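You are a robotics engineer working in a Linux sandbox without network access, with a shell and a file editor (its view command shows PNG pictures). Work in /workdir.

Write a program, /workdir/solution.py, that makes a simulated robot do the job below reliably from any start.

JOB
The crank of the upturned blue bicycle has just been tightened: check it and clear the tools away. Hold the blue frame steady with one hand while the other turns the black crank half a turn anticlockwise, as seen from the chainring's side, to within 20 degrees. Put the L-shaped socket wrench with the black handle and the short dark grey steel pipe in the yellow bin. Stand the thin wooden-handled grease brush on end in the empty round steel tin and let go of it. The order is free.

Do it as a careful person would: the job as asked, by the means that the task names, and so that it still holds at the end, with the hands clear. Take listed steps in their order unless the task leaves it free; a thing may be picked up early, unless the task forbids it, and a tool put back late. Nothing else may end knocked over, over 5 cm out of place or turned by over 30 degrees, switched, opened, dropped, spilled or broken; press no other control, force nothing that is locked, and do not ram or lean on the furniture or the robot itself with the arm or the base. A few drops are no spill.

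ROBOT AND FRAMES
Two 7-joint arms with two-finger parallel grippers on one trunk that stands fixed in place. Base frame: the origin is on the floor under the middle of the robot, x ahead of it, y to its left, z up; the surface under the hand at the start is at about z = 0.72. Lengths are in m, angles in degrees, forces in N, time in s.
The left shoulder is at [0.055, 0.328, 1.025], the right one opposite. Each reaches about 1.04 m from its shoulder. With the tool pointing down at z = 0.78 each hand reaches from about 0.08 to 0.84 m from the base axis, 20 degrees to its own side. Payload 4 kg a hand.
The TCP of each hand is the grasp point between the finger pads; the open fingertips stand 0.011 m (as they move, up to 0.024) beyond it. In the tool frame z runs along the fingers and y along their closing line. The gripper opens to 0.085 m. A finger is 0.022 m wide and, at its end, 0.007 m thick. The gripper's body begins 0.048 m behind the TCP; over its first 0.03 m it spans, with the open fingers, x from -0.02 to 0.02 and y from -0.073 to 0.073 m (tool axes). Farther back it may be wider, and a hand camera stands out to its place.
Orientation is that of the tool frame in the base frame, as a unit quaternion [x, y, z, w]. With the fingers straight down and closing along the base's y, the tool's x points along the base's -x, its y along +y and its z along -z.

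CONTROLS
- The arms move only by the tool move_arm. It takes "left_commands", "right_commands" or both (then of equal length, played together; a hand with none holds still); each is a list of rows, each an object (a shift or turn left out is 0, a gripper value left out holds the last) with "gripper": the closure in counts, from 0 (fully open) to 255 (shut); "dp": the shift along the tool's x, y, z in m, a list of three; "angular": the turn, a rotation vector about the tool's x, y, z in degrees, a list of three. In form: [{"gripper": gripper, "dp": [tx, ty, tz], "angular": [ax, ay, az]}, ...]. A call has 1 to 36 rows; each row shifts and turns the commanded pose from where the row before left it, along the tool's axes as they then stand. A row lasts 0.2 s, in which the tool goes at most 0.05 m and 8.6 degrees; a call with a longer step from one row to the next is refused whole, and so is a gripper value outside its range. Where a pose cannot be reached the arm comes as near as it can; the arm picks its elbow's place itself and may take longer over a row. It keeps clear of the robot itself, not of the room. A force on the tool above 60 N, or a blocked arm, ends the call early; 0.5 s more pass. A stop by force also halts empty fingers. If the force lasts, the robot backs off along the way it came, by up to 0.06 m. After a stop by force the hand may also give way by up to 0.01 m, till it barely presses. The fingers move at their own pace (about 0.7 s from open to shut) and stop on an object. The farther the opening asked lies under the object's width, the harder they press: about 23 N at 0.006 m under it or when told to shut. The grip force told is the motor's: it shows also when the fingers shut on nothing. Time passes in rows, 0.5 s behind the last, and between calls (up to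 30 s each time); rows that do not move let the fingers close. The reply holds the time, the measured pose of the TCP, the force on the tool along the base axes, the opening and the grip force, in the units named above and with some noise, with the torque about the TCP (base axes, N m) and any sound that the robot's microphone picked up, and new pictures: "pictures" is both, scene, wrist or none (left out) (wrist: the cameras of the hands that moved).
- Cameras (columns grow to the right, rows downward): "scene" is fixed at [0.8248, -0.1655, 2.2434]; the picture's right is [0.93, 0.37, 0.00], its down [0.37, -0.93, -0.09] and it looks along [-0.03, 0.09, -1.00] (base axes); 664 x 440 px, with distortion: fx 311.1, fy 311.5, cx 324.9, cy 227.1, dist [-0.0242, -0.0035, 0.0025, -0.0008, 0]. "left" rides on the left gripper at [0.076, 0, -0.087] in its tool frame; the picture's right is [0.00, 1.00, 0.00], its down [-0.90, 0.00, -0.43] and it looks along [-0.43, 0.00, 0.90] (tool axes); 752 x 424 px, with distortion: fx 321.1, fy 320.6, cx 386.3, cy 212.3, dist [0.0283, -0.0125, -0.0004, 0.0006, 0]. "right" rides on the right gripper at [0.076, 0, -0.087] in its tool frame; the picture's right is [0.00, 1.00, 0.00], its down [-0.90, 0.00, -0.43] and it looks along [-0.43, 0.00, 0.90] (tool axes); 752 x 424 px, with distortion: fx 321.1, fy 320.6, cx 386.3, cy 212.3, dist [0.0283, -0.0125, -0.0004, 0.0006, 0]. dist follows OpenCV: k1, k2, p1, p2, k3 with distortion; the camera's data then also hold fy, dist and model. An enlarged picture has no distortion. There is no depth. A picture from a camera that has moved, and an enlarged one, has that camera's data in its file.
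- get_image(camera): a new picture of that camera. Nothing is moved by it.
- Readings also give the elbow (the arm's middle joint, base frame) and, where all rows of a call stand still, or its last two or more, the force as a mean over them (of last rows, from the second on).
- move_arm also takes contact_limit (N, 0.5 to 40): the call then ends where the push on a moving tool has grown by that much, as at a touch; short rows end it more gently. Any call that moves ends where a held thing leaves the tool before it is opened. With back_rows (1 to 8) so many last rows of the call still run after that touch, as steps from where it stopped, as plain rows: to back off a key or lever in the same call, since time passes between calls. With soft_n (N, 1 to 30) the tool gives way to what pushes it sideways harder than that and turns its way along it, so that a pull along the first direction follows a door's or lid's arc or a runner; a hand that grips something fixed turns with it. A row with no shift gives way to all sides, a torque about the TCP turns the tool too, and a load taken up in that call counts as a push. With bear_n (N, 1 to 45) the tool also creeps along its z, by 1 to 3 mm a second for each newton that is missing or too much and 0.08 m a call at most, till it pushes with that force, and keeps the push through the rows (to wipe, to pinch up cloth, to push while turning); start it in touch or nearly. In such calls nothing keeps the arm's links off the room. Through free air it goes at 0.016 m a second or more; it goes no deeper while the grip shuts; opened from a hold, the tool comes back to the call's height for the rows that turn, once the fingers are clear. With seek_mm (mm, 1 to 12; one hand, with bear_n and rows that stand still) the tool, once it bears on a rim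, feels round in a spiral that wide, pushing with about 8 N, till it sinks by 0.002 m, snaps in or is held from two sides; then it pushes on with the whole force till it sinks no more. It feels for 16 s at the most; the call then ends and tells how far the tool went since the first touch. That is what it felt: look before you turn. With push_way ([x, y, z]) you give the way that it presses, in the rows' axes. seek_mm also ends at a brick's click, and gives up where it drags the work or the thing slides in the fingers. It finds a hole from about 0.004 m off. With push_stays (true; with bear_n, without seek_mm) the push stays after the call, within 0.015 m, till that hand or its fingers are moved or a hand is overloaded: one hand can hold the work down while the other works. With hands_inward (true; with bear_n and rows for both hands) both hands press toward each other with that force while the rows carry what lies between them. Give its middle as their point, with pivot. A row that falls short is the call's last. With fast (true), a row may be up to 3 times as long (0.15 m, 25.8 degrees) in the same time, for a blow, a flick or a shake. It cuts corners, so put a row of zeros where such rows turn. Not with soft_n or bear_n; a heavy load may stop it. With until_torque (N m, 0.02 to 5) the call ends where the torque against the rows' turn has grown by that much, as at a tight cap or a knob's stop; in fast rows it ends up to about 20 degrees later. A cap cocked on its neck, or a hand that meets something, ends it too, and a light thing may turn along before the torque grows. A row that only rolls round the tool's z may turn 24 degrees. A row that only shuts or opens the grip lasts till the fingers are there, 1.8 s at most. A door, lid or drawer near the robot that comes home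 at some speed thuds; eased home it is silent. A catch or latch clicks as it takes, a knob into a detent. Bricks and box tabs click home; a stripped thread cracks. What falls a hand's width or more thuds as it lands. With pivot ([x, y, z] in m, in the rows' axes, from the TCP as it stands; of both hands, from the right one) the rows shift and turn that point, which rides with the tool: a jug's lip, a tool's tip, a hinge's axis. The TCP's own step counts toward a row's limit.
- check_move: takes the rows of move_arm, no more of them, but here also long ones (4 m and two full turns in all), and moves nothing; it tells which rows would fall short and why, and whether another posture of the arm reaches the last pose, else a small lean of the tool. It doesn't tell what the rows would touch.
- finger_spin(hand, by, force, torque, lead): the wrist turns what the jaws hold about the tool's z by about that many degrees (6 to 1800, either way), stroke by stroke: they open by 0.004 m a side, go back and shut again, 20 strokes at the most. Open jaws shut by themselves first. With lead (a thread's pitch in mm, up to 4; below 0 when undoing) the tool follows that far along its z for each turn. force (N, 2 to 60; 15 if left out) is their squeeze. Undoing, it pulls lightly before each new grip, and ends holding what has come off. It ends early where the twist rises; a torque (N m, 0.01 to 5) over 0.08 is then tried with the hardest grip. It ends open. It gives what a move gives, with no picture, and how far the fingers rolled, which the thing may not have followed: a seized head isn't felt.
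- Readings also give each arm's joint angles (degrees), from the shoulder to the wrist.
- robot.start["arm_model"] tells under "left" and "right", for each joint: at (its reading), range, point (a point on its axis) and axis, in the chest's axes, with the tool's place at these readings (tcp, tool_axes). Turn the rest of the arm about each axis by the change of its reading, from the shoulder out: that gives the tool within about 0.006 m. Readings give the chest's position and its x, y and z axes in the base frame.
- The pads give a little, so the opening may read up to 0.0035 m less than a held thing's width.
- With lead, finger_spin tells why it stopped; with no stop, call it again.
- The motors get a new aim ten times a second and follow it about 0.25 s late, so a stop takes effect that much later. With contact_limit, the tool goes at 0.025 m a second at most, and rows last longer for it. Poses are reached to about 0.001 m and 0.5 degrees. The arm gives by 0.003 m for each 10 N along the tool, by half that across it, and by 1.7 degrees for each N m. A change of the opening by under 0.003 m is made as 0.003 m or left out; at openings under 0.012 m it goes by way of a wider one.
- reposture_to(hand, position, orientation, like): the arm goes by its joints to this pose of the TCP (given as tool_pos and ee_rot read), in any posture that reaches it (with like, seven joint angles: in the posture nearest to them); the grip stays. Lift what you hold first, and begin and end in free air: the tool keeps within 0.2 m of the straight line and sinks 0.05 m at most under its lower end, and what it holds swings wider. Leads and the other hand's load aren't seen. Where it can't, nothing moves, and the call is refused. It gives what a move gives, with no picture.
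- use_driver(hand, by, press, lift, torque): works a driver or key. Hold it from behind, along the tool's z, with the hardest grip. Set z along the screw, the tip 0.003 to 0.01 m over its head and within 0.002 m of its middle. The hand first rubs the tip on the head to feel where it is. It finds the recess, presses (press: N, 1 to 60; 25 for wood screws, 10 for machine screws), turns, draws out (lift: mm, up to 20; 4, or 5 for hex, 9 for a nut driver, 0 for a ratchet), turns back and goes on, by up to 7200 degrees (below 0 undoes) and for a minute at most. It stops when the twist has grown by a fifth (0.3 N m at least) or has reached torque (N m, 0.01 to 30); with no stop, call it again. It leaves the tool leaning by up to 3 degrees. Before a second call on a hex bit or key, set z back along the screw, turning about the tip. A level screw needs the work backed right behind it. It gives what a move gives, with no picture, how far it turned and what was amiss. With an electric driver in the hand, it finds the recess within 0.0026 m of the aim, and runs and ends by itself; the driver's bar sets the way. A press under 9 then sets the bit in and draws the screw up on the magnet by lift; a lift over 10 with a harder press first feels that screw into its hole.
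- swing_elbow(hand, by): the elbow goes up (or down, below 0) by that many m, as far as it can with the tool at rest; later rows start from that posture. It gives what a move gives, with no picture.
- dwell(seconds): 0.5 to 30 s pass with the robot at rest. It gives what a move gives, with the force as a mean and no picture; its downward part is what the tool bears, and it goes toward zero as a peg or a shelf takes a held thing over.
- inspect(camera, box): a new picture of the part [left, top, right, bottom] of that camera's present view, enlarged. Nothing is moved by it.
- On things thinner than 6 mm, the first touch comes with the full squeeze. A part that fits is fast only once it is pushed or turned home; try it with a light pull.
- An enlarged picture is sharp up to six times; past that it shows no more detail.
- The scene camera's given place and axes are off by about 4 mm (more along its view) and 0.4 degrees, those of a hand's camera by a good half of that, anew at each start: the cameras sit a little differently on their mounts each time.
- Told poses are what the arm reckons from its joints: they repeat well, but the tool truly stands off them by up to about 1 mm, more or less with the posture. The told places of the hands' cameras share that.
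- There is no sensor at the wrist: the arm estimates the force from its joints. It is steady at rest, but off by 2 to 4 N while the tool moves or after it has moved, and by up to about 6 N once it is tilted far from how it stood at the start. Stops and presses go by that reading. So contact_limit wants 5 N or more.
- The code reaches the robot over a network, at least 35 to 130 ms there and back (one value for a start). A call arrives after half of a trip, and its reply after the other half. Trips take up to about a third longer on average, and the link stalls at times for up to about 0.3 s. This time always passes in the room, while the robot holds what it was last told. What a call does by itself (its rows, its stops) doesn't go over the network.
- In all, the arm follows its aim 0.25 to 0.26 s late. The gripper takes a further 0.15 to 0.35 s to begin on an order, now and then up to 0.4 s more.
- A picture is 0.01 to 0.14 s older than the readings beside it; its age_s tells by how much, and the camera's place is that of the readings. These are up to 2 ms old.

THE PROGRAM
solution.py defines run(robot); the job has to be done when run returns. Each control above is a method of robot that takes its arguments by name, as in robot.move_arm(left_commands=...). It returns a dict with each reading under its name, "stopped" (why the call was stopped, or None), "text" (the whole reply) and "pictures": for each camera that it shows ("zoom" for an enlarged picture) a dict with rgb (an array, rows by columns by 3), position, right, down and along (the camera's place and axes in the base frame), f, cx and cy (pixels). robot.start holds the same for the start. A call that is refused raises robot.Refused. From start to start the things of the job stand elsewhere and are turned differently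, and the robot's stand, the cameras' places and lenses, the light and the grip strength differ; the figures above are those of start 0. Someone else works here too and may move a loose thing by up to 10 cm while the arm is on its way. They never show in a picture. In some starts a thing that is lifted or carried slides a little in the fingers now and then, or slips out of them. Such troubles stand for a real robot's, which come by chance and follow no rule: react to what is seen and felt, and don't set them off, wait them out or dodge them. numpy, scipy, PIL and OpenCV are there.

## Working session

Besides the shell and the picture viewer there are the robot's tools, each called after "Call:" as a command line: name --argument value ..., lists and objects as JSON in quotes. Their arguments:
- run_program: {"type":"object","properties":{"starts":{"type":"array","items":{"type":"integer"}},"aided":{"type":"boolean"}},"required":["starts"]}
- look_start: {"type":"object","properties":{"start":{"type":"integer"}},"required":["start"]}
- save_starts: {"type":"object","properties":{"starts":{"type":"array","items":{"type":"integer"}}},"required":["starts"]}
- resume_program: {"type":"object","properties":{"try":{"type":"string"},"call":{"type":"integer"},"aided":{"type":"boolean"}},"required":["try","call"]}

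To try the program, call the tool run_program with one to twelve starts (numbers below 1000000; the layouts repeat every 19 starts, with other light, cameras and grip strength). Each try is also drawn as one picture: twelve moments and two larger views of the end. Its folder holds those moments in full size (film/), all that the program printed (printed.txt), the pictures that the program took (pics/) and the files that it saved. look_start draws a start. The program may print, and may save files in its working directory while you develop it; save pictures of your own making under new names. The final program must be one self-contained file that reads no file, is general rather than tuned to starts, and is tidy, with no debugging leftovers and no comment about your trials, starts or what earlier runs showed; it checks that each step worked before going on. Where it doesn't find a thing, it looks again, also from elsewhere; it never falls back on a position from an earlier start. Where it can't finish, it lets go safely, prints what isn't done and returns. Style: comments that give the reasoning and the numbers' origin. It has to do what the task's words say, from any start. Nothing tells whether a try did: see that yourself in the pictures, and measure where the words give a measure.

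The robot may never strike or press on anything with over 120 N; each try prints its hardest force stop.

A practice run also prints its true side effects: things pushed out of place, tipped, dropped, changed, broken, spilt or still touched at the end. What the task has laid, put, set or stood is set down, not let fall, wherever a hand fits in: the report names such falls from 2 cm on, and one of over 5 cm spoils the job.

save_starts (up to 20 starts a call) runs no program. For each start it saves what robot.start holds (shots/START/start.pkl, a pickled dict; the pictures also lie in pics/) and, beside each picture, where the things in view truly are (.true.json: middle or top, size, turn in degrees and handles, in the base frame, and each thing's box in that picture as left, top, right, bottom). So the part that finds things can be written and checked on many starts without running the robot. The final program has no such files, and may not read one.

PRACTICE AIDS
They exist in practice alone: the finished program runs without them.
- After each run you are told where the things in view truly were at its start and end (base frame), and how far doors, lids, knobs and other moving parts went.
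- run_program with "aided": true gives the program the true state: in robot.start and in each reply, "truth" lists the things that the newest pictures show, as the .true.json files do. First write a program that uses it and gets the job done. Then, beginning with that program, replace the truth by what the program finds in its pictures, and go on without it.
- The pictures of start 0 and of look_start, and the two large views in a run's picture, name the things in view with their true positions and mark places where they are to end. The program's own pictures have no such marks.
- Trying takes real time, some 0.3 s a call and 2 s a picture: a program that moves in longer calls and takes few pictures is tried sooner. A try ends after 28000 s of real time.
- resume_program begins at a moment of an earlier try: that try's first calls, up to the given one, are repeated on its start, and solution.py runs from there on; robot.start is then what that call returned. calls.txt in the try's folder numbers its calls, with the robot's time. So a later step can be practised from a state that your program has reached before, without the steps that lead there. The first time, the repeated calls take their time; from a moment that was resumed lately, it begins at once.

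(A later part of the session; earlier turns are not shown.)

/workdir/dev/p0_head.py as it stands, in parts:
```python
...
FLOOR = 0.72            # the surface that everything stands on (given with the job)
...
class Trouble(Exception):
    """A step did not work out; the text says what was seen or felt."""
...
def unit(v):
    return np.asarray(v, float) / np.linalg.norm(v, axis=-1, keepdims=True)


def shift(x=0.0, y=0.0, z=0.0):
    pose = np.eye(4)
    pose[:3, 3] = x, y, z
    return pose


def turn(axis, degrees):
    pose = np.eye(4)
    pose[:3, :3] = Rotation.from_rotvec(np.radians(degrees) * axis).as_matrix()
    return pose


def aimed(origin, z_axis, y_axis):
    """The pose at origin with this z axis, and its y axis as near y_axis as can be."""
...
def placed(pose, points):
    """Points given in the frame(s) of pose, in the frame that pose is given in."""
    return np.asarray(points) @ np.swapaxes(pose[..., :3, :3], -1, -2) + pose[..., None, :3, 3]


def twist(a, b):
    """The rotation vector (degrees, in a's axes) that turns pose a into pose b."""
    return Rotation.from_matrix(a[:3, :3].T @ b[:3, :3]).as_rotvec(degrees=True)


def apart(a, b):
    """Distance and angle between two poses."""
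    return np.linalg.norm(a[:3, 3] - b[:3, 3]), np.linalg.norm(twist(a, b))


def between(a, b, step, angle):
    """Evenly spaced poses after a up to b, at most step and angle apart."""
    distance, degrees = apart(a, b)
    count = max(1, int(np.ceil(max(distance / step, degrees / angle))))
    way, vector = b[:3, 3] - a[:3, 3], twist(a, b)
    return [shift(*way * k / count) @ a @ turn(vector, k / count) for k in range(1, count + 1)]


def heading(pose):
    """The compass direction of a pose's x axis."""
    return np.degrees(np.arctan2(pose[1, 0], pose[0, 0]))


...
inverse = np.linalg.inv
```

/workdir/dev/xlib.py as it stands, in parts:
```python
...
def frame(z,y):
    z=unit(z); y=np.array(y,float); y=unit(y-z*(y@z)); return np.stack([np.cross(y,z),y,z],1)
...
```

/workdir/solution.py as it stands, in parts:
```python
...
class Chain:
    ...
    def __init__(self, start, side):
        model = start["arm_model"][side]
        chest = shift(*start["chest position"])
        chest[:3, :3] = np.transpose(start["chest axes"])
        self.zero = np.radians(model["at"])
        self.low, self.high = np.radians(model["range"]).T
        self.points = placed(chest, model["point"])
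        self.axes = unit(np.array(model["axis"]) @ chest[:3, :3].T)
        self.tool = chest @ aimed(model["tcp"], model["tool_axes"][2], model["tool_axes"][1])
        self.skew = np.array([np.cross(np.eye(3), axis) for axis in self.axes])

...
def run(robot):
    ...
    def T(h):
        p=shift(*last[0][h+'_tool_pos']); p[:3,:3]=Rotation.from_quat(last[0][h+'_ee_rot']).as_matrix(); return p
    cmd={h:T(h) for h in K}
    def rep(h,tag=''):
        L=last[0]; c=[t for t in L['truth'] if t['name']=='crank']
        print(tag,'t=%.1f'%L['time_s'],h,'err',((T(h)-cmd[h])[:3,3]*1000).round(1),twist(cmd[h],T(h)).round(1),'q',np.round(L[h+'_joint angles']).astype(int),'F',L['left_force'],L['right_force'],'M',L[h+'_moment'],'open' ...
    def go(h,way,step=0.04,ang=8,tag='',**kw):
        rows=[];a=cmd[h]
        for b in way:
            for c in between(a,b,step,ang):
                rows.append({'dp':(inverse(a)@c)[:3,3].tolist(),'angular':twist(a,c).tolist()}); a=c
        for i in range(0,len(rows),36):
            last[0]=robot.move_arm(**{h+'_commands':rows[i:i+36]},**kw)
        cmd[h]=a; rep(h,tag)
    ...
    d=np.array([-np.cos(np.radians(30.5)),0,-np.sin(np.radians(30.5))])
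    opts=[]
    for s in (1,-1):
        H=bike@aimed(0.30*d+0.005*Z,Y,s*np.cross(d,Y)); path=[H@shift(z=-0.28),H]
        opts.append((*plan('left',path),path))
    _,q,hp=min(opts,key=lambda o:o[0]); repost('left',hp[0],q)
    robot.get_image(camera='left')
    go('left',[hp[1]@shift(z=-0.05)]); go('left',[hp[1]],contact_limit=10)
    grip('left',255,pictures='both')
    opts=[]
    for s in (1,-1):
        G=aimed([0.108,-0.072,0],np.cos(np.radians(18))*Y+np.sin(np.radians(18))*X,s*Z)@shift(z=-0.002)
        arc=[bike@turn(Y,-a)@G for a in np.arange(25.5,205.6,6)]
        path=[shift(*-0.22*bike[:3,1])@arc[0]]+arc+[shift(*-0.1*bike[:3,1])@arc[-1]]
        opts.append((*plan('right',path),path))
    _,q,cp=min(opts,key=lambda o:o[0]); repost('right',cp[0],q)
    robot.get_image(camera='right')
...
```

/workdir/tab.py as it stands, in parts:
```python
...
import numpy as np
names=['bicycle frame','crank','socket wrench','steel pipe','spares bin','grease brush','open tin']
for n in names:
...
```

```bash
cd /workdir; cat > dev/p1_shapes.py <<'E'

# ---------------------------------------------------------------- shapes
# The sizes below are those of the things themselves, read off enlarged pictures.
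# Where each thing stands is always taken from the cameras.

class Solid:
    """A box with rounded edges; with half sizes of zero it is a rod or a ball."""

    def __init__(self, pose, half, radius=0.0):
        self.back, self.half, self.radius = inverse(pose), np.array(half), radius

    def distance(self, points):
        over = np.abs(points @ self.back[:3, :3].T + self.back[:3, 3]) - self.half
        return (np.linalg.norm(np.maximum(over, 0), axis=-1)
                + np.minimum(over.max(-1), 0) - self.radius)


def block(pose, low, high):
    low, high = np.array(low), np.array(high)
    return Solid(pose @ shift(*(low + high) / 2), (high - low) / 2)


def rod(pose, a, b, radius):
    """A round bar from a to b (in the frame of pose) with its ends rounded inward."""
    a, b = np.array(a, float), np.array(b, float)
    half = max(np.linalg.norm(b - a) / 2 - radius / 2, 0.0)
    return Solid(pose @ aimed((a + b) / 2, b - a, np.eye(3)[np.abs(b - a).argmin()]),
                 (0, 0, half), radius)


def clearance(poses, balls, solids):
    """For each pose, the least gap between the balls (x, y, z, radius) on it and the solids."""
    centres = placed(np.asarray(poses), balls[:, :3])
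    gaps = [solid.distance(centres) - balls[:, 3] for solid in solids]
    return np.min(gaps, axis=(0, -1)) if gaps else np.ones(centres.shape[:-2])


class Tool:
    """A long thing that lies on the floor, as round bars (from, to, radius) in its own frame.

    x runs along the first bar, which is the one to grip; holds are the places along it where
    the fingers may go, the best one first.
    """

    def __init__(self, name, bars, holds):
        self.name, self.bars, self.holds = name, bars, holds
        self.radius = bars[0][2]
        self.balls = np.array([
            [*point, radius] for a, b, radius in bars
            for point in np.linspace(a + radius / 2 * unit(np.subtract(b, a)),
                                     b - radius / 2 * unit(np.subtract(b, a)),
                                     2 + int(np.linalg.norm(np.subtract(b, a)) / 0.02))])

    def solids(self, pose):
        return [rod(pose, *bar) for bar in self.bars]


# Handle, shaft, then head, shank and socket, which stand off sideways along +y. It balances
# near the handle's inner end.
WRENCH = Tool("socket wrench",
              [((-0.0975, 0, 0), (0.0165, 0, 0), 0.0105), ((0.0165, 0, 0), (0.0975, 0, 0), 0.0053),
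               ((0.077, -0.0105, 0), (0.077, 0.0105, 0), 0.0105),
               ((0.077, 0.0105, 0), (0.077, 0.049, 0), 0.0065),
               ((0.077, 0.049, 0), (0.077, 0.08, 0), 0.0105)],
              holds=(0.002, -0.006, -0.014, -0.024, -0.036))
PIPE = Tool("steel pipe", [((-0.085, 0, 0), (0.085, 0, 0), 0.0125)],
            holds=(0.0, -0.01, 0.01, -0.02, 0.02, -0.03, 0.03))
# Wooden handle, ferrule and bristles. Held this far up, the fingers stay well over the tin's rim.
BRUSH = Tool("grease brush",
             [((-0.0835, 0, 0), (0.031, 0, 0), 0.0065), ((0.031, 0, 0), (0.056, 0, 0), 0.0085),
              ((0.056, 0, 0), (0.0835, 0, 0), 0.0085)],
             holds=(-0.035, -0.045, -0.025, -0.055))

# The bin's frame lies on the floor under its middle, with x toward its low, open front.
BIN, BIN_HALF, BIN_TOP, BIN_LIP, BIN_FLOOR = "yellow bin", (0.1175, 0.075), 0.125, 0.062, 0.003
TIN, TIN_RADIUS, TIN_TOP, TIN_FLOOR = "steel tin", 0.042, 0.075, 0.002


def bin_solids(pose):
    """Side walls, their turned-in front edges, back wall, its ledge, and front lip."""
    (length, width), top = BIN_HALF, BIN_TOP
    return [block(pose, *corners) for corners in (
        ((-length, 0.071, 0), (length, width, top)), ((-length, -width, 0), (length, -0.071, top)),
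        ((0.112, 0.061, 0), (length, width, top)), ((0.112, -width, 0), (length, -0.061, top)),
        ((-length, -width, 0), (-0.112, width, top)),
        ((-length, -width, 0.105), (-0.104, width, top)),
        ((0.111, -width, 0), (length, width, BIN_LIP)))]


def tin_solids(pose):
    return [Solid(pose @ shift(z=0.033), (0, 0, 0.033), TIN_RADIUS + 0.001)]


# The bicycle's frame has its origin in the middle of the crank's spindle, x toward the rear,
# z up and y away from the chainring's side.
BIKE, SPINDLE_HEIGHT = "blue frame", 0.563
DOWN_TUBE = ((-0.09, 0, -0.053), (-0.46, 0, -0.274), 0.024)
BLUE_TUBES = [
    DOWN_TUBE,
    ((-0.004, 0, -0.09), (-0.012, 0, -0.36), 0.016),                        # seat tube
    ((-0.47, 0, -0.25), (-0.485, 0, -0.37), 0.022),                         # head tube
    ((-0.46, 0, -0.345), (-0.26, 0, -0.33), 0.02),                          # top tube, which is bent
    ((-0.26, 0, -0.33), (-0.02, 0, -0.27), 0.02),
    ((0.09, -0.04, -0.04), (0.31, -0.065, -0.135), 0.012),                  # chain stays
    ((0.09, 0.04, -0.04), (0.31, 0.065, -0.135), 0.012),
    ((0.02, -0.02, -0.275), (0.31, -0.065, -0.15), 0.008),                  # seat stays
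    ((0.02, 0.02, -0.275), (0.31, 0.065, -0.15), 0.008)]
BIKE_PARTS = [
    ((-0.14, 0, -0.52), (0.13, 0, -0.52), 0.065),                           # saddle
    ((-0.012, 0, -0.36), (-0.02, 0, -0.52), 0.016),                         # seat post
    ((0.3, -0.08, -0.11), (0.46, -0.08, -0.11), 0.06),                      # derailleur
    ((-0.5, 0, -0.25), (-0.5, 0, 0.2), 0.1),                                # fork
    ((-0.48, -0.32, -0.52), (-0.48, 0.32, -0.52), 0.07)]                    # handlebar
CRANK_LENGTH, CRANK_OUT = 0.153, 0.072      # spindle to pedal eye; the arm's middle off the frame's
RING_RADIUS, RING_OUT = 0.081, 0.05


def bike_solids(pose):
    return [rod(pose, *bar) for bar in BLUE_TUBES + BIKE_PARTS]


ROBOT_STAND = block(np.eye(4), (-0.15, -0.42, 0.0), (0.19, 0.42, 0.92))


def fingertip(opening):
    """How far the fingertips stand beyond the TCP: they swing on links 0.057 m long, from
    0.024 m when nearly shut to 0.011 m when open."""
    return 0.024 - 0.057 + np.sqrt(0.057 ** 2 - (opening / 2 - 0.0052) ** 2)


def hand_balls(opening):
    """The hand as balls (x, y, z, radius) in the tool's frame."""
    half, tip = opening / 2, fingertip(opening)
    knuckle = 0.058 + 0.1 * half + 0.004 * (half / 0.0425) ** 2
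    balls = [(0, 0, -0.075, 0.025), (0, 0, -0.125, 0.042), (-0.043, 0, -0.1, 0.022),
             (0.081, 0, -0.102, 0.021)]                                     # body and camera
    balls += [(0, 0, z, 0.047) for z in (-0.17, -0.22, -0.27, -0.31)]       # wrist
    for y in (-1, 1):
        balls += [(0.055, 0.028 * y, -0.155, 0.025), (0, 0.02 * y, -0.085, 0.022),
                  (0, y * (half + 0.016), tip - 0.051, 0.013),
                  (0, y * (half + 0.014 + knuckle) / 2, tip - 0.074, 0.011)]
        for x in (-1, 1):
            balls += [(0.0075 * x, y * (half + 0.0035), tip - 0.0035, 0.0035),
                      (0.008 * x, y * knuckle, tip - 0.097, 0.007)]
            balls += [(0.005 * x, y * (half + 0.0065), tip - back, 0.0065)
                      for back in (0.013, 0.024, 0.035)]
    return np.array(balls)

E
cat > dev/p2_arm.py <<'E'

# ---------------------------------------------------------------- arms

class Chain:
    """The kinematics of one arm, for whole batches of postures (joint angles in radians)."""

    # First guesses: elbow up or swung to either side, wrist bent either way, hand at three rolls.
    SEEDS = np.radians([(15 + swing, 35, swing, 85, 0, bend, roll) for swing in (0, -40, 40)
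                        for bend in (55, -45) for roll in (0, -110, 110)])

    def __init__(self, start, side):
        model = start["arm_model"][side]
        chest = shift(*start["chest position"])
        chest[:3, :3] = np.transpose(start["chest axes"])
        self.zero = np.radians(model["at"])
        self.low, self.high = np.radians(model["range"]).T
        self.points = placed(chest, model["point"])
        self.axes = unit(np.array(model["axis"]) @ chest[:3, :3].T)
        self.tool = chest @ aimed(model["tcp"], model["tool_axes"][2], model["tool_axes"][1])
        self.skew = np.array([np.cross(np.eye(3), axis) for axis in self.axes])

    def forward(self, q):
        """The tool's poses, and a point on each joint's axis with that axis."""
        rot, offset = np.tile(np.eye(3), (len(q), 1, 1)), np.zeros((len(q), 3))
        points, axes = np.empty((2, len(q), 7, 3))
        for j, skew in enumerate(self.skew):
            points[:, j], axes[:, j] = rot @ self.points[j] + offset, rot @ self.axes[j]
            angle = (q[:, j] - self.zero[j])[:, None, None]
            rot = rot @ (np.eye(3) + np.sin(angle) * skew + (1 - np.cos(angle)) * (skew @ skew))
            offset = points[:, j] - rot @ self.points[j]
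        motion = np.tile(np.eye(4), (len(q), 1, 1))
        motion[:, :3, :3], motion[:, :3, 3] = rot, offset
        return motion @ self.tool, points, axes

    def solve(self, goals, q, rounds=20):
        """Damped least squares from q to the goals: the postures, and which of them got there."""
        lever = 0.3                     # m for each radian: about the hand's length
        for _ in range(rounds):
            tool, points, axes = self.forward(q)
            swing = Rotation.from_matrix(goals[..., :3, :3] @ tool[:, :3, :3].transpose(0, 2, 1))
            error = np.hstack([goals[..., :3, 3] - tool[:, :3, 3], lever * swing.as_rotvec()])
            rates = np.concatenate([np.cross(axes, tool[:, None, :3, 3] - points), lever * axes], 2)
            normal = rates.transpose(0, 2, 1) @ rates + 1e-4 * np.eye(6)
            step = (rates @ np.linalg.solve(normal, error[..., None]))[..., 0]
            step *= 0.5 / np.maximum(np.abs(step).max(1, keepdims=True), 0.5)
            q = np.clip(q + step, self.low + 0.15, self.high - 0.15)    # 9 degrees of reserve
        return q, np.linalg.norm(error, axis=1) < 1e-3

    def strain(self, q):
        """How awkward postures are: 0 is easy, about 1 is at a joint's limit, and an elbow that
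        sinks toward the things on the floor is ruled out."""
        room = np.degrees(np.minimum(q - self.low, self.high - q))
        elbow = self.forward(q)[1][:, 3, 2]
        return ((np.clip(1 - room / 45, 0, 1) ** 2).sum(1) * 1.5 + 0.1 * (q[:, [2, 4]] ** 2).sum(1)
                + np.where(elbow < FLOOR + 0.28, np.inf, 0))

    def postures(self, paths):
        """For paths of equally many poses, each pose near the one before it: the posture to begin
        each path with, and the worst strain along it (infinite if it is out of reach)."""
        paths = np.asarray(paths)
        goals = np.repeat(paths, len(self.SEEDS), axis=0)
        first, reached = self.solve(goals[:, 0], np.tile(self.SEEDS, (len(paths), 1)))
        q, worst = first, self.strain(first)
        for k in range(1, paths.shape[1]):
            before = q
            q, there = self.solve(goals[:, k], q, 7)
            reached &= there & (np.abs(q - before).max(1) < 1.0)    # no flip of the wrist
            worst = np.maximum(worst, self.strain(q))
        worst = np.where(reached, worst, np.inf).reshape(len(paths), -1)
        best = worst.argmin(1)
        return first.reshape(len(paths), -1, 7)[np.arange(len(paths)), best], worst.min(1)


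class Lost(Trouble):
    """What the hand held has left its fingers."""


class Arm:
    """One arm with its gripper, moved by poses in the base frame."""

    OPEN = 0.085

    def __init__(self, robot, side):
        self.robot, self.side = robot, side
        self.outward = 1 if side == "left" else -1
        self.chain = Chain(robot.start, side)
        self.held = None                # the tool in the fingers, if any
        self.reading = robot.start
        self.aim = self.pose            # rows count from the pose last commanded

    @property
    def pose(self):
        pose = shift(*self.reading[self.side + "_tool_pos"])
        pose[:3, :3] = Rotation.from_quat(self.reading[self.side + "_ee_rot"]).as_matrix()
        return pose

    @property
    def joints(self):
        return np.radians(self.reading[self.side + "_joint angles"])

    @property
    def opening(self):
        return self.reading[self.side + "_opening"]

    @property
    def force(self):
        return np.array(self.reading[self.side + "_force"])

    def at(self, pose, distance=0.004, angle=2.0):
        off, turned = apart(self.pose, pose)
        return off < distance and turned < angle

    def _note(self, reading, aim):
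        """Keep the aim while the arm is on it; after a stop, or where the arm gave way, it goes on
        from where it stands."""
        self.reading = reading
        self.aim = aim if not reading["stopped"] and self.at(aim, 0.0015, 0.8) else self.pose

    def move(self, way, step=0.04, angle=7.5, **options):
        """Go in straight lines through the poses of way. Returns why it stopped early, or None."""
        poses = [self.aim]
        for goal in way:
            poses += between(poses[-1], goal, step, angle)
        for first in range(0, len(poses) - 1, 36):                  # 36 rows to a call
            part = poses[first:first + 37]
            rows = [{"dp": (inverse(a) @ b)[:3, 3].tolist(), "angular": twist(a, b).tolist()}
                    for a, b in zip(part, part[1:])]
            self._note(self.robot.move_arm(**{self.side + "_commands": rows}, **options), part[-1])
            if self.held and self.opening < self.held.radius:
                name, self.held = self.held.name, None
                raise Lost(f"the {name} left the fingers")
            if self.reading["stopped"]:
                return self.reading["stopped"]
        return None

    def go(self, way, **options):
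        """Move where nothing should be met, and make sure of arriving."""
        stopped = self.move(way, **options)
        if not stopped and not self.at(way[-1], 0.0015, 0.8):
            stopped = self.move(way[-1:], **options)
        if stopped or not self.at(way[-1]):
            raise Trouble(f"the {self.side} hand did not get to its place ({stopped or 'out of reach'})")

    def grip(self, opening):
        """Set the opening (0.335 mm to a count); 0 presses with the whole force."""
        counts = int(np.clip(round(255 - opening / 0.000335), 0, 255))
        rows = [{"gripper": counts}]
        self._note(self.robot.move_arm(**{self.side + "_commands": rows}), self.aim)

    def reposture(self, pose, q):
        """Go to pose by the joints, into posture q. Returns whether the robot found a way."""
        try:
            self._note(self.robot.reposture_to(
                hand=self.side, position=pose[:3, 3].tolist(), like=np.degrees(q).tolist(),
                orientation=Rotation.from_matrix(pose[:3, :3]).as_quat().tolist()), pose)
        except self.robot.Refused:
            return False
        return self.at(pose)

    def travel(self, goal, q=None, level=None, step=0.04):
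        """Cross free air to goal, no lower than level, and arrive in the posture q.

        The TCP goes straight, but the hand turns as it would if all joints ran evenly to q: that
        picks the way round that keeps the last joint off its limit.
        """
        if q is None:
            (q,), (strain,) = self.chain.postures([[goal]])
            if np.isinf(strain):
                raise Trouble(f"a place is out of the {self.side} arm's reach")
        level = CRUISE if level is None else level
        start, end = (shift(z=max(level - pose[2, 3], 0)) @ pose for pose in (self.aim, goal))
        count = 1 + int(np.degrees(np.abs(q - self.joints).max()) / 25)
        way = self.chain.forward(np.linspace(self.joints, q, count + 1))[0]
        way[:, :3, 3] = np.linspace(start[:3, 3], end[:3, 3], count + 1)
        stopped = self.move([start, *way[1:-1], end], step)
        if stopped:
            raise Trouble(f"the {self.side} hand was stopped on its way ({stopped})")
        # The robot places the elbow itself; put that right where it has strayed from the plan.
        if not self.at(end, 0.02, 5) or np.degrees(np.abs(self.joints - q).max()) > 50:
            self.reposture(end, q)
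        self.go([goal], step=step)

E
cat > dev/p4_job.py <<'E'

# ---------------------------------------------------------------- the job

CRUISE = FLOOR + 0.185      # a TCP this high keeps fingers and load 0.03 m over the bin's rim
DOWN = turn(X, 180)         # fingers down, with the hand's camera on the +x side
PLAY = 0.012                # how much wider than a tool the fingers open round it
TOUCH = 6.0                 # N: the lightest contact that stands out of the force reading's drift


def lifted(pose, height):
    """Pose, raised to a TCP height."""
    return shift(z=height - pose[2, 3]) @ pose


class Job:
    def __init__(self, robot):
        self.left, self.right = self.arms = Arm(robot, "left"), Arm(robot, "right")
        self.eyes = Eyes(robot)
        self.where = {}             # the pose at which each thing was last seen

    # ------------------------------------------------------------ common

    def solids(self, *but):
        """Everything known to be in the way, except the things named."""
        shapes = {BIKE: bike_solids, BIN: bin_solids, TIN: tin_solids,
                  WRENCH: WRENCH.solids, PIPE: PIPE.solids, BRUSH: BRUSH.solids}
        return [ROBOT_STAND] + [solid for thing, pose in self.where.items() if thing not in but
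                                for solid in shapes[thing](pose)]

    @staticmethod
    def easiest(arm, paths, costs, batch=24):
        """The path with the least cost and strain together, as (index, first posture, that sum),
        or None. Paths are tried cheapest first, until no further one can win."""
        order = [k for k in np.argsort(costs) if np.isfinite(costs[k])]
        best = None
        for first in range(0, len(order), batch):
            part = order[first:first + batch]
            if best and costs[part[0]] >= best[2]:
                break
            postures, strains = arm.chain.postures([paths[k] for k in part])
            sums = strains + [costs[k] for k in part]
            k = sums.argmin()
            if sums[k] < (best[2] if best else np.inf):
                best = part[k], postures[k], sums[k]
        return best

    @staticmethod
    def rest_pose(arm):
        """Out at the arm's own side, where it is in the way of nothing."""
        return shift(0.33, 0.55 * arm.outward, FLOOR + 0.42) @ DOWN

    def rest(self, arm):
        if not arm.at(self.rest_pose(arm), 0.02, 10):
            arm.travel(self.rest_pose(arm))

    def make_room(self, arm):
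        self.rest(self.left if arm is self.right else self.right)

    def unfold(self):
        """Turn each hand's camera outward, which brings all joints near the middle of their range."""
        for arm in self.arms:
            goal = shift(*arm.pose[:3, 3]) @ DOWN
            if not arm.reposture(goal, arm.chain.postures([[goal]])[0][0]):
                arm.travel(goal)

    # ------------------------------------------------------------ crank

    def hold_frame(self):
        """Grip the down tube with the left hand, far enough from the spindle to leave the other
        hand its circle. Returns the pose to withdraw to."""
        arm, (a, b, radius) = self.left, DOWN_TUBE
        along = unit(np.subtract(b, a))
        grips = [self.where[BIKE] @ aimed(a + 0.2 * along, Y, way * np.cross(along, Y))
                 for way in (1, -1)]
        paths = [[grip @ shift(z=-back) for back in (0.22, 0.15, 0.07, 0.0)] for grip in grips]
        choice = self.easiest(arm, paths, [0, 0])
        if not choice:
            raise Trouble("the frame is out of reach")
        path = paths[choice[0]]
        arm.grip(arm.OPEN)
        arm.travel(path[0], choice[1])
        arm.go(path[1:3])
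        arm.go(path[3:], contact_limit=10)
        arm.grip(0)
        if abs(arm.opening - 2 * radius) > 0.012:
            raise Trouble(f"the fingers met {arm.opening:.3f} m, which is not the down tube")
        return path[0]

    def swing_crank(self, begin, end):
        """Take the crank arm with the right hand and carry it from one angle to another."""
        arm, bike = self.right, self.where[BIKE]
        # The fingers go just outside the chainring. Leaning outward by 18 degrees, the hand has
        # its wrist on the spindle's axis, so the arm stays nearly still while the hand rolls.
        lean = np.radians(18)
        grips = [aimed((RING_RADIUS + 0.027, -CRANK_OUT, 0), np.cos(lean) * Y + np.sin(lean) * X, way * Z)
                 for way in (1, -1)]
        angles = np.linspace(begin, end, 2 + int(abs(end - begin) / 12))
        back = -bike[:3, 1]
        paths = []
        for grip in grips:
            arc = [bike @ turn(Y, -angle) @ grip for angle in angles]
            paths.append([shift(*0.16 * back) @ arc[0], shift(*0.1 * back) @ arc[0],
                          arc[0] @ shift(z=-0.05), *arc,
                          arc[-1] @ shift(z=-0.05), shift(*0.1 * back) @ arc[-1]])
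        choice = self.easiest(arm, paths, [0, 0])
        if not choice:
            raise Trouble("the crank's circle is out of reach")
        path = paths[choice[0]]
        arm.grip(0.05)
        arm.travel(path[0], choice[1])
        arm.go(path[1:3])
        arm.go(path[3:4], contact_limit=10)
        arm.grip(0)
        if not 0.012 < arm.opening < 0.028:
            raise Trouble(f"the fingers met {arm.opening:.3f} m, which is not the crank arm")
        arc = path[4:-2]
        for first in range(0, len(arc), 3):
            arm.move(arc[first:first + 3], angle=4.1)
            self.eyes.dbg(BIKE)
        arm.grip(0.05)
        arm.go(path[-2:])

    def turn_crank(self):
        self.where[BIKE], begin = self.eyes.bike()
        away = self.hold_frame()
        self.swing_crank(begin, begin + 180)
        self.left.grip(self.left.OPEN)
        self.left.go([away])

    # ------------------------------------------------------------ taking a tool

    def grasps(self, tool):
        """The ways to take a lying tool, as (tool poses, their costs)."""
        lying = self.where[tool]
        level = shift(*lying[:3, 3]) @ turn(Z, heading(lying))
        opening = 2 * tool.radius + PLAY
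        tips = [(x, y * (opening / 2 + 0.0075), fingertip(opening - PLAY / 2))
                for x in (-0.011, 0.011) for y in (-1, 1)]
        if tool is BRUSH:
            # Leaning toward the handle's end, the hand still points well down once the brush
            # is upright.
            leans = [(0, 30, 0.0), (0, 22, 0.2), (0, 12, 0.5), (0, 0, 0.8),
                     (180, -22, 0.6), (180, -10, 0.8)]
        else:
            # Leaning away from its camera, the hand is narrow enough for the bin either way round.
            leans = [(flip, pitch, abs(pitch - 10) / 40) for flip in (0, 180)
                     for pitch in (0, 10, 18, 26, 34)]
        # The wrench goes in with the hand leaning over its socket, so it is taken that way.
        rolls = (-8 * np.sign(lying[2, 2]), 0) if tool is WRENCH else (0,)
        poses, costs = [], []
        for hold, roll, (flip, pitch, cost), aside in itertools.product(
                tool.holds, rolls, leans, (0, -0.003, 0.003)):
            pose = (level @ shift(hold, aside) @ turn(X, roll) @ turn(Z, flip) @ turn(Y, -pitch)
                    @ DOWN)
            # As deep as can be: the lowest corner of a fingertip ends 1.5 mm over the floor.
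            sink = (placed(pose, tips)[:, 2].min() - FLOOR - 0.0015) / -pose[2, 2]
            poses.append(pose @ shift(z=sink))
            costs.append(cost + 20 * abs(hold - tool.holds[0]) + 60 * abs(aside)
                         + 0.03 * abs(roll - rolls[0]))
        poses = np.array(poses)
        gaps = np.min([clearance(poses @ shift(z=-back), hand_balls(opening), self.solids(tool))
                       for back in (0, 0.03, 0.08)], axis=0)
        # A gap under 5 mm costs; a finger that grazes a round neighbour only rolls it aside.
        costs = costs + 150 * np.maximum(0.005 - gaps, 0)
        return poses, np.where(gaps > -0.004, costs, np.inf)

    @staticmethod
    def approach(grasp):
        """From over a grasp down into it; the last stretch runs along the fingers."""
        near = grasp @ shift(z=-0.045)
        return [lifted(grasp @ shift(z=-0.1), CRUISE), near, grasp]

    def plan_take(self, tool, arms, destination):
        """The best (arm, grasp, posture) for which destination(arm, tool, hold) has a place."""
        poses, costs = self.grasps(tool)
        best, least = None, np.inf
        for arm in arms:
            order = [k for k in np.argsort(costs)[:120] if np.isfinite(costs[k])]
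            if not order:
                break
            postures, strains = arm.chain.postures([self.approach(poses[k]) for k in order])
            sums = costs[order] + strains
            tried = []
            for n in np.argsort(sums):
                grasp = poses[order[n]]
                if sums[n] >= least:
                    break
                # Grasps that are turned alike have the same places open to them.
                if any(apart(grasp, other)[1] < 3 for other in tried):
                    continue
                tried.append(grasp)
                place = destination(arm, tool, inverse(grasp) @ self.where[tool])
                if place and sums[n] + place[2] < least:
                    best, least = (arm, grasp, postures[n]), sums[n] + place[2]
        return best

    def take(self, tool, arm, grasp, posture):
        """Grip the tool and lift it. Returns its pose in the hand."""
        self.make_room(arm)
        over, near, grasp = self.approach(grasp)
        arm.grip(2 * tool.radius + PLAY)
        arm.travel(over, posture)
        self.eyes.dbg(tool, arm)
        arm.go([near])
        self.eyes.dbg(tool, arm)
        arm.move([grasp], contact_limit=TOUCH)
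        arm.grip(0)
        if abs(arm.opening - 2 * tool.radius) > 0.005:
            raise Trouble(f"the fingers met {arm.opening:.3f} m, which is not the {tool.name}")
        hold = inverse(arm.pose) @ self.where.pop(tool)
        hold[1, 3] = 0              # closing has drawn it to the middle
        arm.held = tool
        arm.go([shift(z=0.04) @ arm.aim], step=0.012)
        self.eyes.dbg(tool, arm)
        return hold

    def let_go(self, arm, tool, hold):
        arm.held = None
        self.where[tool] = arm.pose @ hold
        arm.grip(2 * tool.radius + 0.007)

    # ------------------------------------------------------------ bin

    @staticmethod
    def load_balls(tool, hold):
        return np.column_stack([placed(hold, tool.balls[:, :3]), tool.balls[:, 3]])

    def place_in_bin(self, arm, tool, hold):
        """Where the hand can lay the tool on the bin's floor: (path, posture, cost) or None."""
        box, load = self.where[BIN], self.load_balls(tool, hold)
        hand = hand_balls(2 * tool.radius + 0.007)
        # Turn the hand so that the tool lies along x, with the roll that it was taken with.
        flat = turn(Y, 0) @ inverse(hold)
        upright = turn(X, 180) if flat[2, 2] > 0 else np.eye(4)
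        poses, costs = [], []
        for way, roll, along in itertools.product(
                (0, 180), range(-24, 25, 4), np.arange(-0.02, 0.025, 0.004)):
            pose = turn(Z, way) @ turn(X, roll) @ upright @ flat
            # The knuckles are the widest part, so they go in the middle.
            knuckles = placed(pose, [(0, 0, -0.073)])[0]
            lying = placed(pose, load[:, :3])
            pose = shift(along, -knuckles[1], BIN_FLOOR - (lying[:, 2] - load[:, 3]).min()) @ pose
            poses.append(box @ pose)
            costs.append(60 * ((pose @ hold)[2, 3] - BIN_FLOOR - tool.radius) + abs(roll) / 100)
        poses = np.array(poses)
        balls = np.vstack([hand, load])
        walls = np.min([clearance(shift(z=up) @ poses, balls, bin_solids(box))
                        for up in np.arange(0, 0.13, 0.02)], axis=0)
        # The pipe has to cross the wrench's socket, but should miss its handle.
        inside = [solid for other in (WRENCH, PIPE) if other in self.where
                  for solid in other.solids(self.where[other])[:2]]
        contents = clearance(poses, balls, inside)
        costs = (costs + 200 * np.maximum(0.008 - walls, 0) + 20 * np.maximum(0.03 - walls, 0)
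                 + 100 * np.maximum(0.006 - contents, 0))
        costs[(walls < 0.002) | (clearance(poses, hand, self.solids(BIN, WRENCH, PIPE)) < 0.01)] = np.inf
        paths = [[lifted(pose, CRUISE), shift(z=0.07) @ pose, pose] for pose in poses]
        choice = self.easiest(arm, paths, costs)
        return choice and (paths[choice[0]], *choice[1:])

    def lay_in_bin(self, arm, tool, hold):
        path, posture, _ = self.place_in_bin(arm, tool, hold)
        arm.travel(path[0], posture, step=0.03)
        self.eyes.dbg(tool, arm)
        arm.move([shift(z=-0.003) @ path[-1]], contact_limit=TOUCH)
        print("  left above plan", arm.pose[2, 3] - path[-1][2, 3])
        self.eyes.dbg(tool, arm)
        self.let_go(arm, tool, hold)
        arm.go([path[0]], step=0.02)
        self.eyes.dbg(tool, arm)

    # ------------------------------------------------------------ passing a tool across

    def place_on_floor(self, arm, tool, hold):
        """A free spot that both hands reach, to pass the tool on: (path, posture, cost) or None."""
        flat = inverse(hold)
        upright = turn(X, 180) if flat[2, 2] > 0 else np.eye(4)
        spots = np.array([shift(x, y, FLOOR + tool.radius) @ turn(Z, yaw) @ upright
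                          for x in np.arange(0.36, 0.57, 0.025) for y in np.arange(-0.15, 0.151, 0.025)
                          for yaw in range(0, 360, 30)])
        poses = spots @ flat
        solids = self.solids(tool)
        gaps = np.minimum(clearance(spots, tool.balls, solids),
                          clearance(poses, hand_balls(0.04), solids))
        costs = (30 * np.maximum(0.06 - gaps, 0) + 2 * np.abs(spots[:, 1, 3])
                 + self.eyes.clutter(spots, tool))
        costs[gaps < 0.02] = np.inf
        paths = [[lifted(pose, CRUISE), pose] for pose in poses]
        choice = self.easiest(arm, paths, costs)
        return choice and (paths[choice[0]], *choice[1:])

    def lay_on_floor(self, arm, tool, hold):
        path, posture, _ = self.place_on_floor(arm, tool, hold)
        arm.travel(path[0], posture, step=0.03)
        arm.go([shift(z=0.03) @ path[-1]], step=0.025)
        arm.move([shift(z=-0.003) @ path[-1]], contact_limit=TOUCH)
        self.let_go(arm, tool, hold)
        arm.go([arm.aim @ shift(z=-0.045), path[0]], step=0.02)

    def put_in_bin(self, tool):
        for _ in range(3):
            self.eyes.update(self.where)
            plan = self.plan_take(tool, self.arms, self.place_in_bin)
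            if plan:
                return self.lay_in_bin(plan[0], tool, self.take(tool, *plan))
            plan = self.plan_take(tool, self.arms, self.place_on_floor)
            self.lay_on_floor(plan[0], tool, self.take(tool, *plan))

    # ------------------------------------------------------------ tin

    def place_in_tin(self, arm, tool, hold):
        """Where the hand can stand the brush in the tin: (path, posture, cost) or None."""
        # Bristles down, it leans on the rim by 13 degrees: enough not to topple the other way,
        # too little for its foot to slide (that takes a friction of 0.25). It leans away from
        # the hand, which then points down more steeply.
        lean = 13
        foot = TIN_RADIUS - 0.003 - tool.radius - TIN_TOP * np.tan(np.radians(lean))
        flat = inverse(hold)
        upright = turn(X, 180) if flat[2, 2] > 0 else np.eye(4)
        standing = (shift(-foot, 0, TIN_FLOOR + 0.001) @ turn(Y, 90 - lean) @ turn(X, 180)
                    @ shift(-tool.bars[-1][1][0]) @ upright)
        standing = shift(foot, 0, TIN_FLOOR + 0.001) @ turn(Y, 90 + lean) @ turn(X, 0) @ shift(-tool.bars[-1][1][0]) @ upright
        if (standing @ flat)[0, 2] < 0:
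            standing = standing @ turn(X, 180)
        poses = np.array([self.where[TIN] @ turn(Z, yaw) @ standing @ flat for yaw in range(0, 360, 15)])
        gaps = clearance(poses, hand_balls(0.04), self.solids(TIN, tool))
        costs = np.where(gaps > 0.015, 20 * np.maximum(0.05 - gaps, 0), np.inf)
        paths = []
        for pose, yaw in zip(poses, range(0, 360, 15)):
            # It goes down through the middle of the tin and only then over to the rim.
            middle = shift(*-0.02 * (self.where[TIN] @ turn(Z, yaw))[:3, 0]) @ pose
            paths.append([shift(z=0.11) @ middle, shift(z=0.02) @ middle, shift(z=0.008) @ pose, pose,
                          pose @ shift(z=-0.08)])
        choice = self.easiest(arm, paths, costs)
        return choice and (paths[choice[0]], *choice[1:])

    def stand_brush(self):
        self.eyes.update(self.where)
        arm, grasp, posture = self.plan_take(BRUSH, self.arms, self.place_in_tin)
        hold = self.take(BRUSH, arm, grasp, posture)
        path, posture, _ = self.place_in_tin(arm, BRUSH, hold)
        arm.travel(path[0], posture, level=FLOOR + 0.28, step=0.03)
        self.eyes.dbg(BRUSH, arm)
        arm.move(path[1:4], contact_limit=TOUCH)
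        self.eyes.dbg(BRUSH, arm)
        self.let_go(arm, BRUSH, hold)
        arm.grip(0.05)
        arm.go([path[4]], step=0.02)
        self.eyes.dbg(BRUSH, arm)
        arm.go([shift(z=0.1) @ arm.aim])


def run(robot):
    robot = wrap(robot)
    job = Job(robot)
    job.unfold()
    job.turn_crank()
    job.rest(job.left)
    job.put_in_bin(WRENCH)
    job.put_in_bin(PIPE)
    job.stand_brush()
    for arm in job.arms:
        job.rest(arm)
    job.eyes.dbg(BRUSH)
E
cat > dev/shim.py <<'E'
class Wrap:
    def __init__(s,r): s.r=r; s.start=r.start; s.Refused=r.Refused; s.n=0; s.last=r.start
    def __getattr__(s,name):
        def f(**kw):
            try: L=getattr(s.r,name)(**kw)
            except s.r.Refused as e:
                print('   #refused',name,e); raise
            s.n+=1
            if 'time_s' in L and 'left_tool_pos' in L:
                s.last=L
                h=kw.get('hand') or ('left' if 'left_commands' in kw else 'right')
                rows=kw.get(h+'_commands',[])
                print('   #%d t=%.0f %s %s n=%d%s'%(s.n,L['time_s'],name[:4],h[0],len(rows),' cl' if 'contact_limit' in kw else ''),L[h+'_tool_pos'],'q',' '.join('%d'%round(a) for a in L[h+'_joint angles']),'F',L[h+'_force'],'o',L[h+'_opening'],L['stopped'] or '',*[(k,L[k]) for k in L if 'sound' in k or 'short' in k or 'hear' in k])
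            return L
        return f
def wrap(r): return Wrap(r)
E
cat > dev/truth_eyes.py <<'E'
class Eyes:
    def __init__(s,robot): s.r=robot
    def truth(s): return {t['name']:t for t in s.r.get_image(camera='scene')['truth']}
    def bike(s):
        t=s.truth()['crank']; return shift(*t['pivot'])@turn(Z,-80),26+t['now']
    def update(s,w):
        t=s.truth()
        def P(n,z): return shift(*t[n]['centre'][:2],z)@turn(Z,t[n]['yaw'])
        if 'socket wrench' in t: w[WRENCH]=P('socket wrench',FLOOR+0.0105)@turn(Z,180)@shift(0,-0.0345)
        if 'steel pipe' in t: w[PIPE]=P('steel pipe',FLOOR+0.0125)
        if 'grease brush' in t: w[BRUSH]=P('grease brush',FLOOR+0.007)
        if 'spares bin' in t: w[BIN]=P('spares bin',FLOOR)@turn(Z,-90)
        if 'open tin' in t: w[TIN]=P('open tin',FLOOR)
    def clutter(s,spots,tool): return 30*np.maximum(placed(spots,tool.balls[:,:3])[...,0].max(1)-0.55,0)
    def dbg(s,thing,arm=None):
        r=s.r.get_image(camera=arm.side if arm else 'scene'); t={x['name']:x for x in r['truth']}
        L=s.r.last
        if thing==BIKE: print('  crank',t['crank']['now'],t['crank']['pivot'],'F',L['left_force'],L['right_force'],'M',L['right_moment']); return
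        x=t.get(thing.name)
        if x and arm: print('  ',thing.name,x['centre'],x['yaw'],x['tilt'],x['foot_top_z'],'in hand',(placed(inverse(arm.pose),[x['centre']])[0]*1000).round(1))
        else: print('  ',thing.name,x)
E
cat dev/p0_head.py dev/p1_shapes.py dev/p2_arm.py dev/truth_eyes.py dev/shim.py dev/p4_job.py > solution.py
cat > dev/fake.py <<'E'
"""kinematic stand-in for the robot, to catch plain bugs and time the planner"""
import pickle,json,sys,time,numpy as np,runpy
from scipy.spatial.transform import Rotation
g=runpy.run_path('/workdir/solution.py')
globals().update({k:v for k,v in g.items() if not k.startswith('__')})
class Fake:
    class Refused(Exception): pass
    def __init__(s,n):
        s.start=pickle.load(open(f'/workdir/shots/{n}/start.pkl','rb')); s.S={k:v for k,v in s.start.items() if k!='pictures'}
        s.T={}
        for c in('left','right','scene'):
            for x in json.load(open(f'/workdir/shots/{n}/pics/000_{c}.true.json'))['things']: s.T[x['name']]=x
        s.K={h:Chain(s.start,h) for h in('left','right')}; s.q={h:s.K[h].zero[None].copy() for h in s.K}; s.cmd={h:s.K[h].tool.copy() for h in s.K}; s.held={}
    def out(s,h):
        T=s.K[h].forward(s.q[h])[0][0]; s.S=dict(s.S); s.S[h+'_tool_pos']=T[:3,3].round(4).tolist(); s.S[h+'_ee_rot']=Rotation.from_matrix(T[:3,:3]).as_quat().tolist(); s.S[h+'_joint angles']=np.degrees(s.q[h][0]).tolist(); s.S['time_s']=time.process_time()
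        if h in s.held:
            n,H=s.held[h]; P=T@H; s.T[n]['centre']=P[:3,3].round(3).tolist(); s.T[n]['yaw']=round(heading(P))
        return s.S
    def move_arm(s,**kw):
        h='left' if 'left_commands' in kw else 'right'
        for r in kw[h+'_commands']:
            assert np.linalg.norm(r.get('dp',0))<=0.05 and np.linalg.norm(r.get('angular',0))<=8.6
            s.cmd[h]=s.cmd[h]@shift(*r.get('dp',(0,0,0)))@turn(np.array(r.get('angular',(0,0,0)),float),1); s.q[h],ok=s.K[h].solve(s.cmd[h],s.q[h],5)
            if 'gripper' in r:
                o=(255-r['gripper'])*0.000335; s.held.pop(h,None)
                if o==0:
                    p=s.cmd[h][:3,3]; o=0.05 if h=='left' else 0.018
                    if p[2]<0.9:
                        n=min((WRENCH,PIPE,BRUSH),key=lambda t:np.linalg.norm(p-s.T[t.name]['centre'])); o=2*n.radius
                        s.held[h]=n.name,inverse(s.cmd[h])@shift(*s.T[n.name]['centre'])@turn(Z,s.T[n.name]['yaw'])
                s.S[h+'_opening']=round(o,4)
        if not ok[0]: print('   !! short'); s.cmd[h]=s.K[h].forward(s.q[h])[0][0]
        return s.out(h)
    def reposture_to(s,hand,position,orientation,like):
        T=shift(*position); T[:3,:3]=Rotation.from_quat(orientation).as_matrix(); s.cmd[hand]=T; s.q[hand],_=s.K[hand].solve(T,np.radians([like])); return s.out(hand)
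    def get_image(s,camera): return {'truth':list(s.T.values())}
for n in sys.argv[1:]:
    print('=== start',n); t=time.process_time()
    try: run(Fake(int(n)))
    except Exception as e:
        import traceback; traceback.print_exc(file=sys.stdout)
    print('=== cpu',round(time.process_time()-t,1))
E
OMP_NUM_THREADS=1 python3 dev/fake.py $(seq 0 18) > /tmp/f.txt; grep -v '^  ' /tmp/f.txt | paste -s | sed 's/=== start/\n/g'; grep -c short /tmp/f.txt;  grep -c repo /tmp/f.txt
```

```text
 0	=== cpu 5.0	
 1	=== cpu 5.3	
 2	=== cpu 4.9	
 3	=== cpu 3.9	
 4	=== cpu 4.2	
 5	=== cpu 4.7	
 6	Traceback (most recent call last):	TypeError: cannot unpack non-iterable NoneType object	=== cpu 3.4	
 7	=== cpu 4.6	
 8	=== cpu 10.0	
 9	=== cpu 4.7	
 10	=== cpu 4.4	
 11	=== cpu 4.2	
 12	=== cpu 3.4	
 13	=== cpu 4.1	
 14	=== cpu 4.2	
 15	=== cpu 4.8	
 16	=== cpu 3.5	
 17	=== cpu 4.5	
 18	=== cpu 4.3
41
129
```

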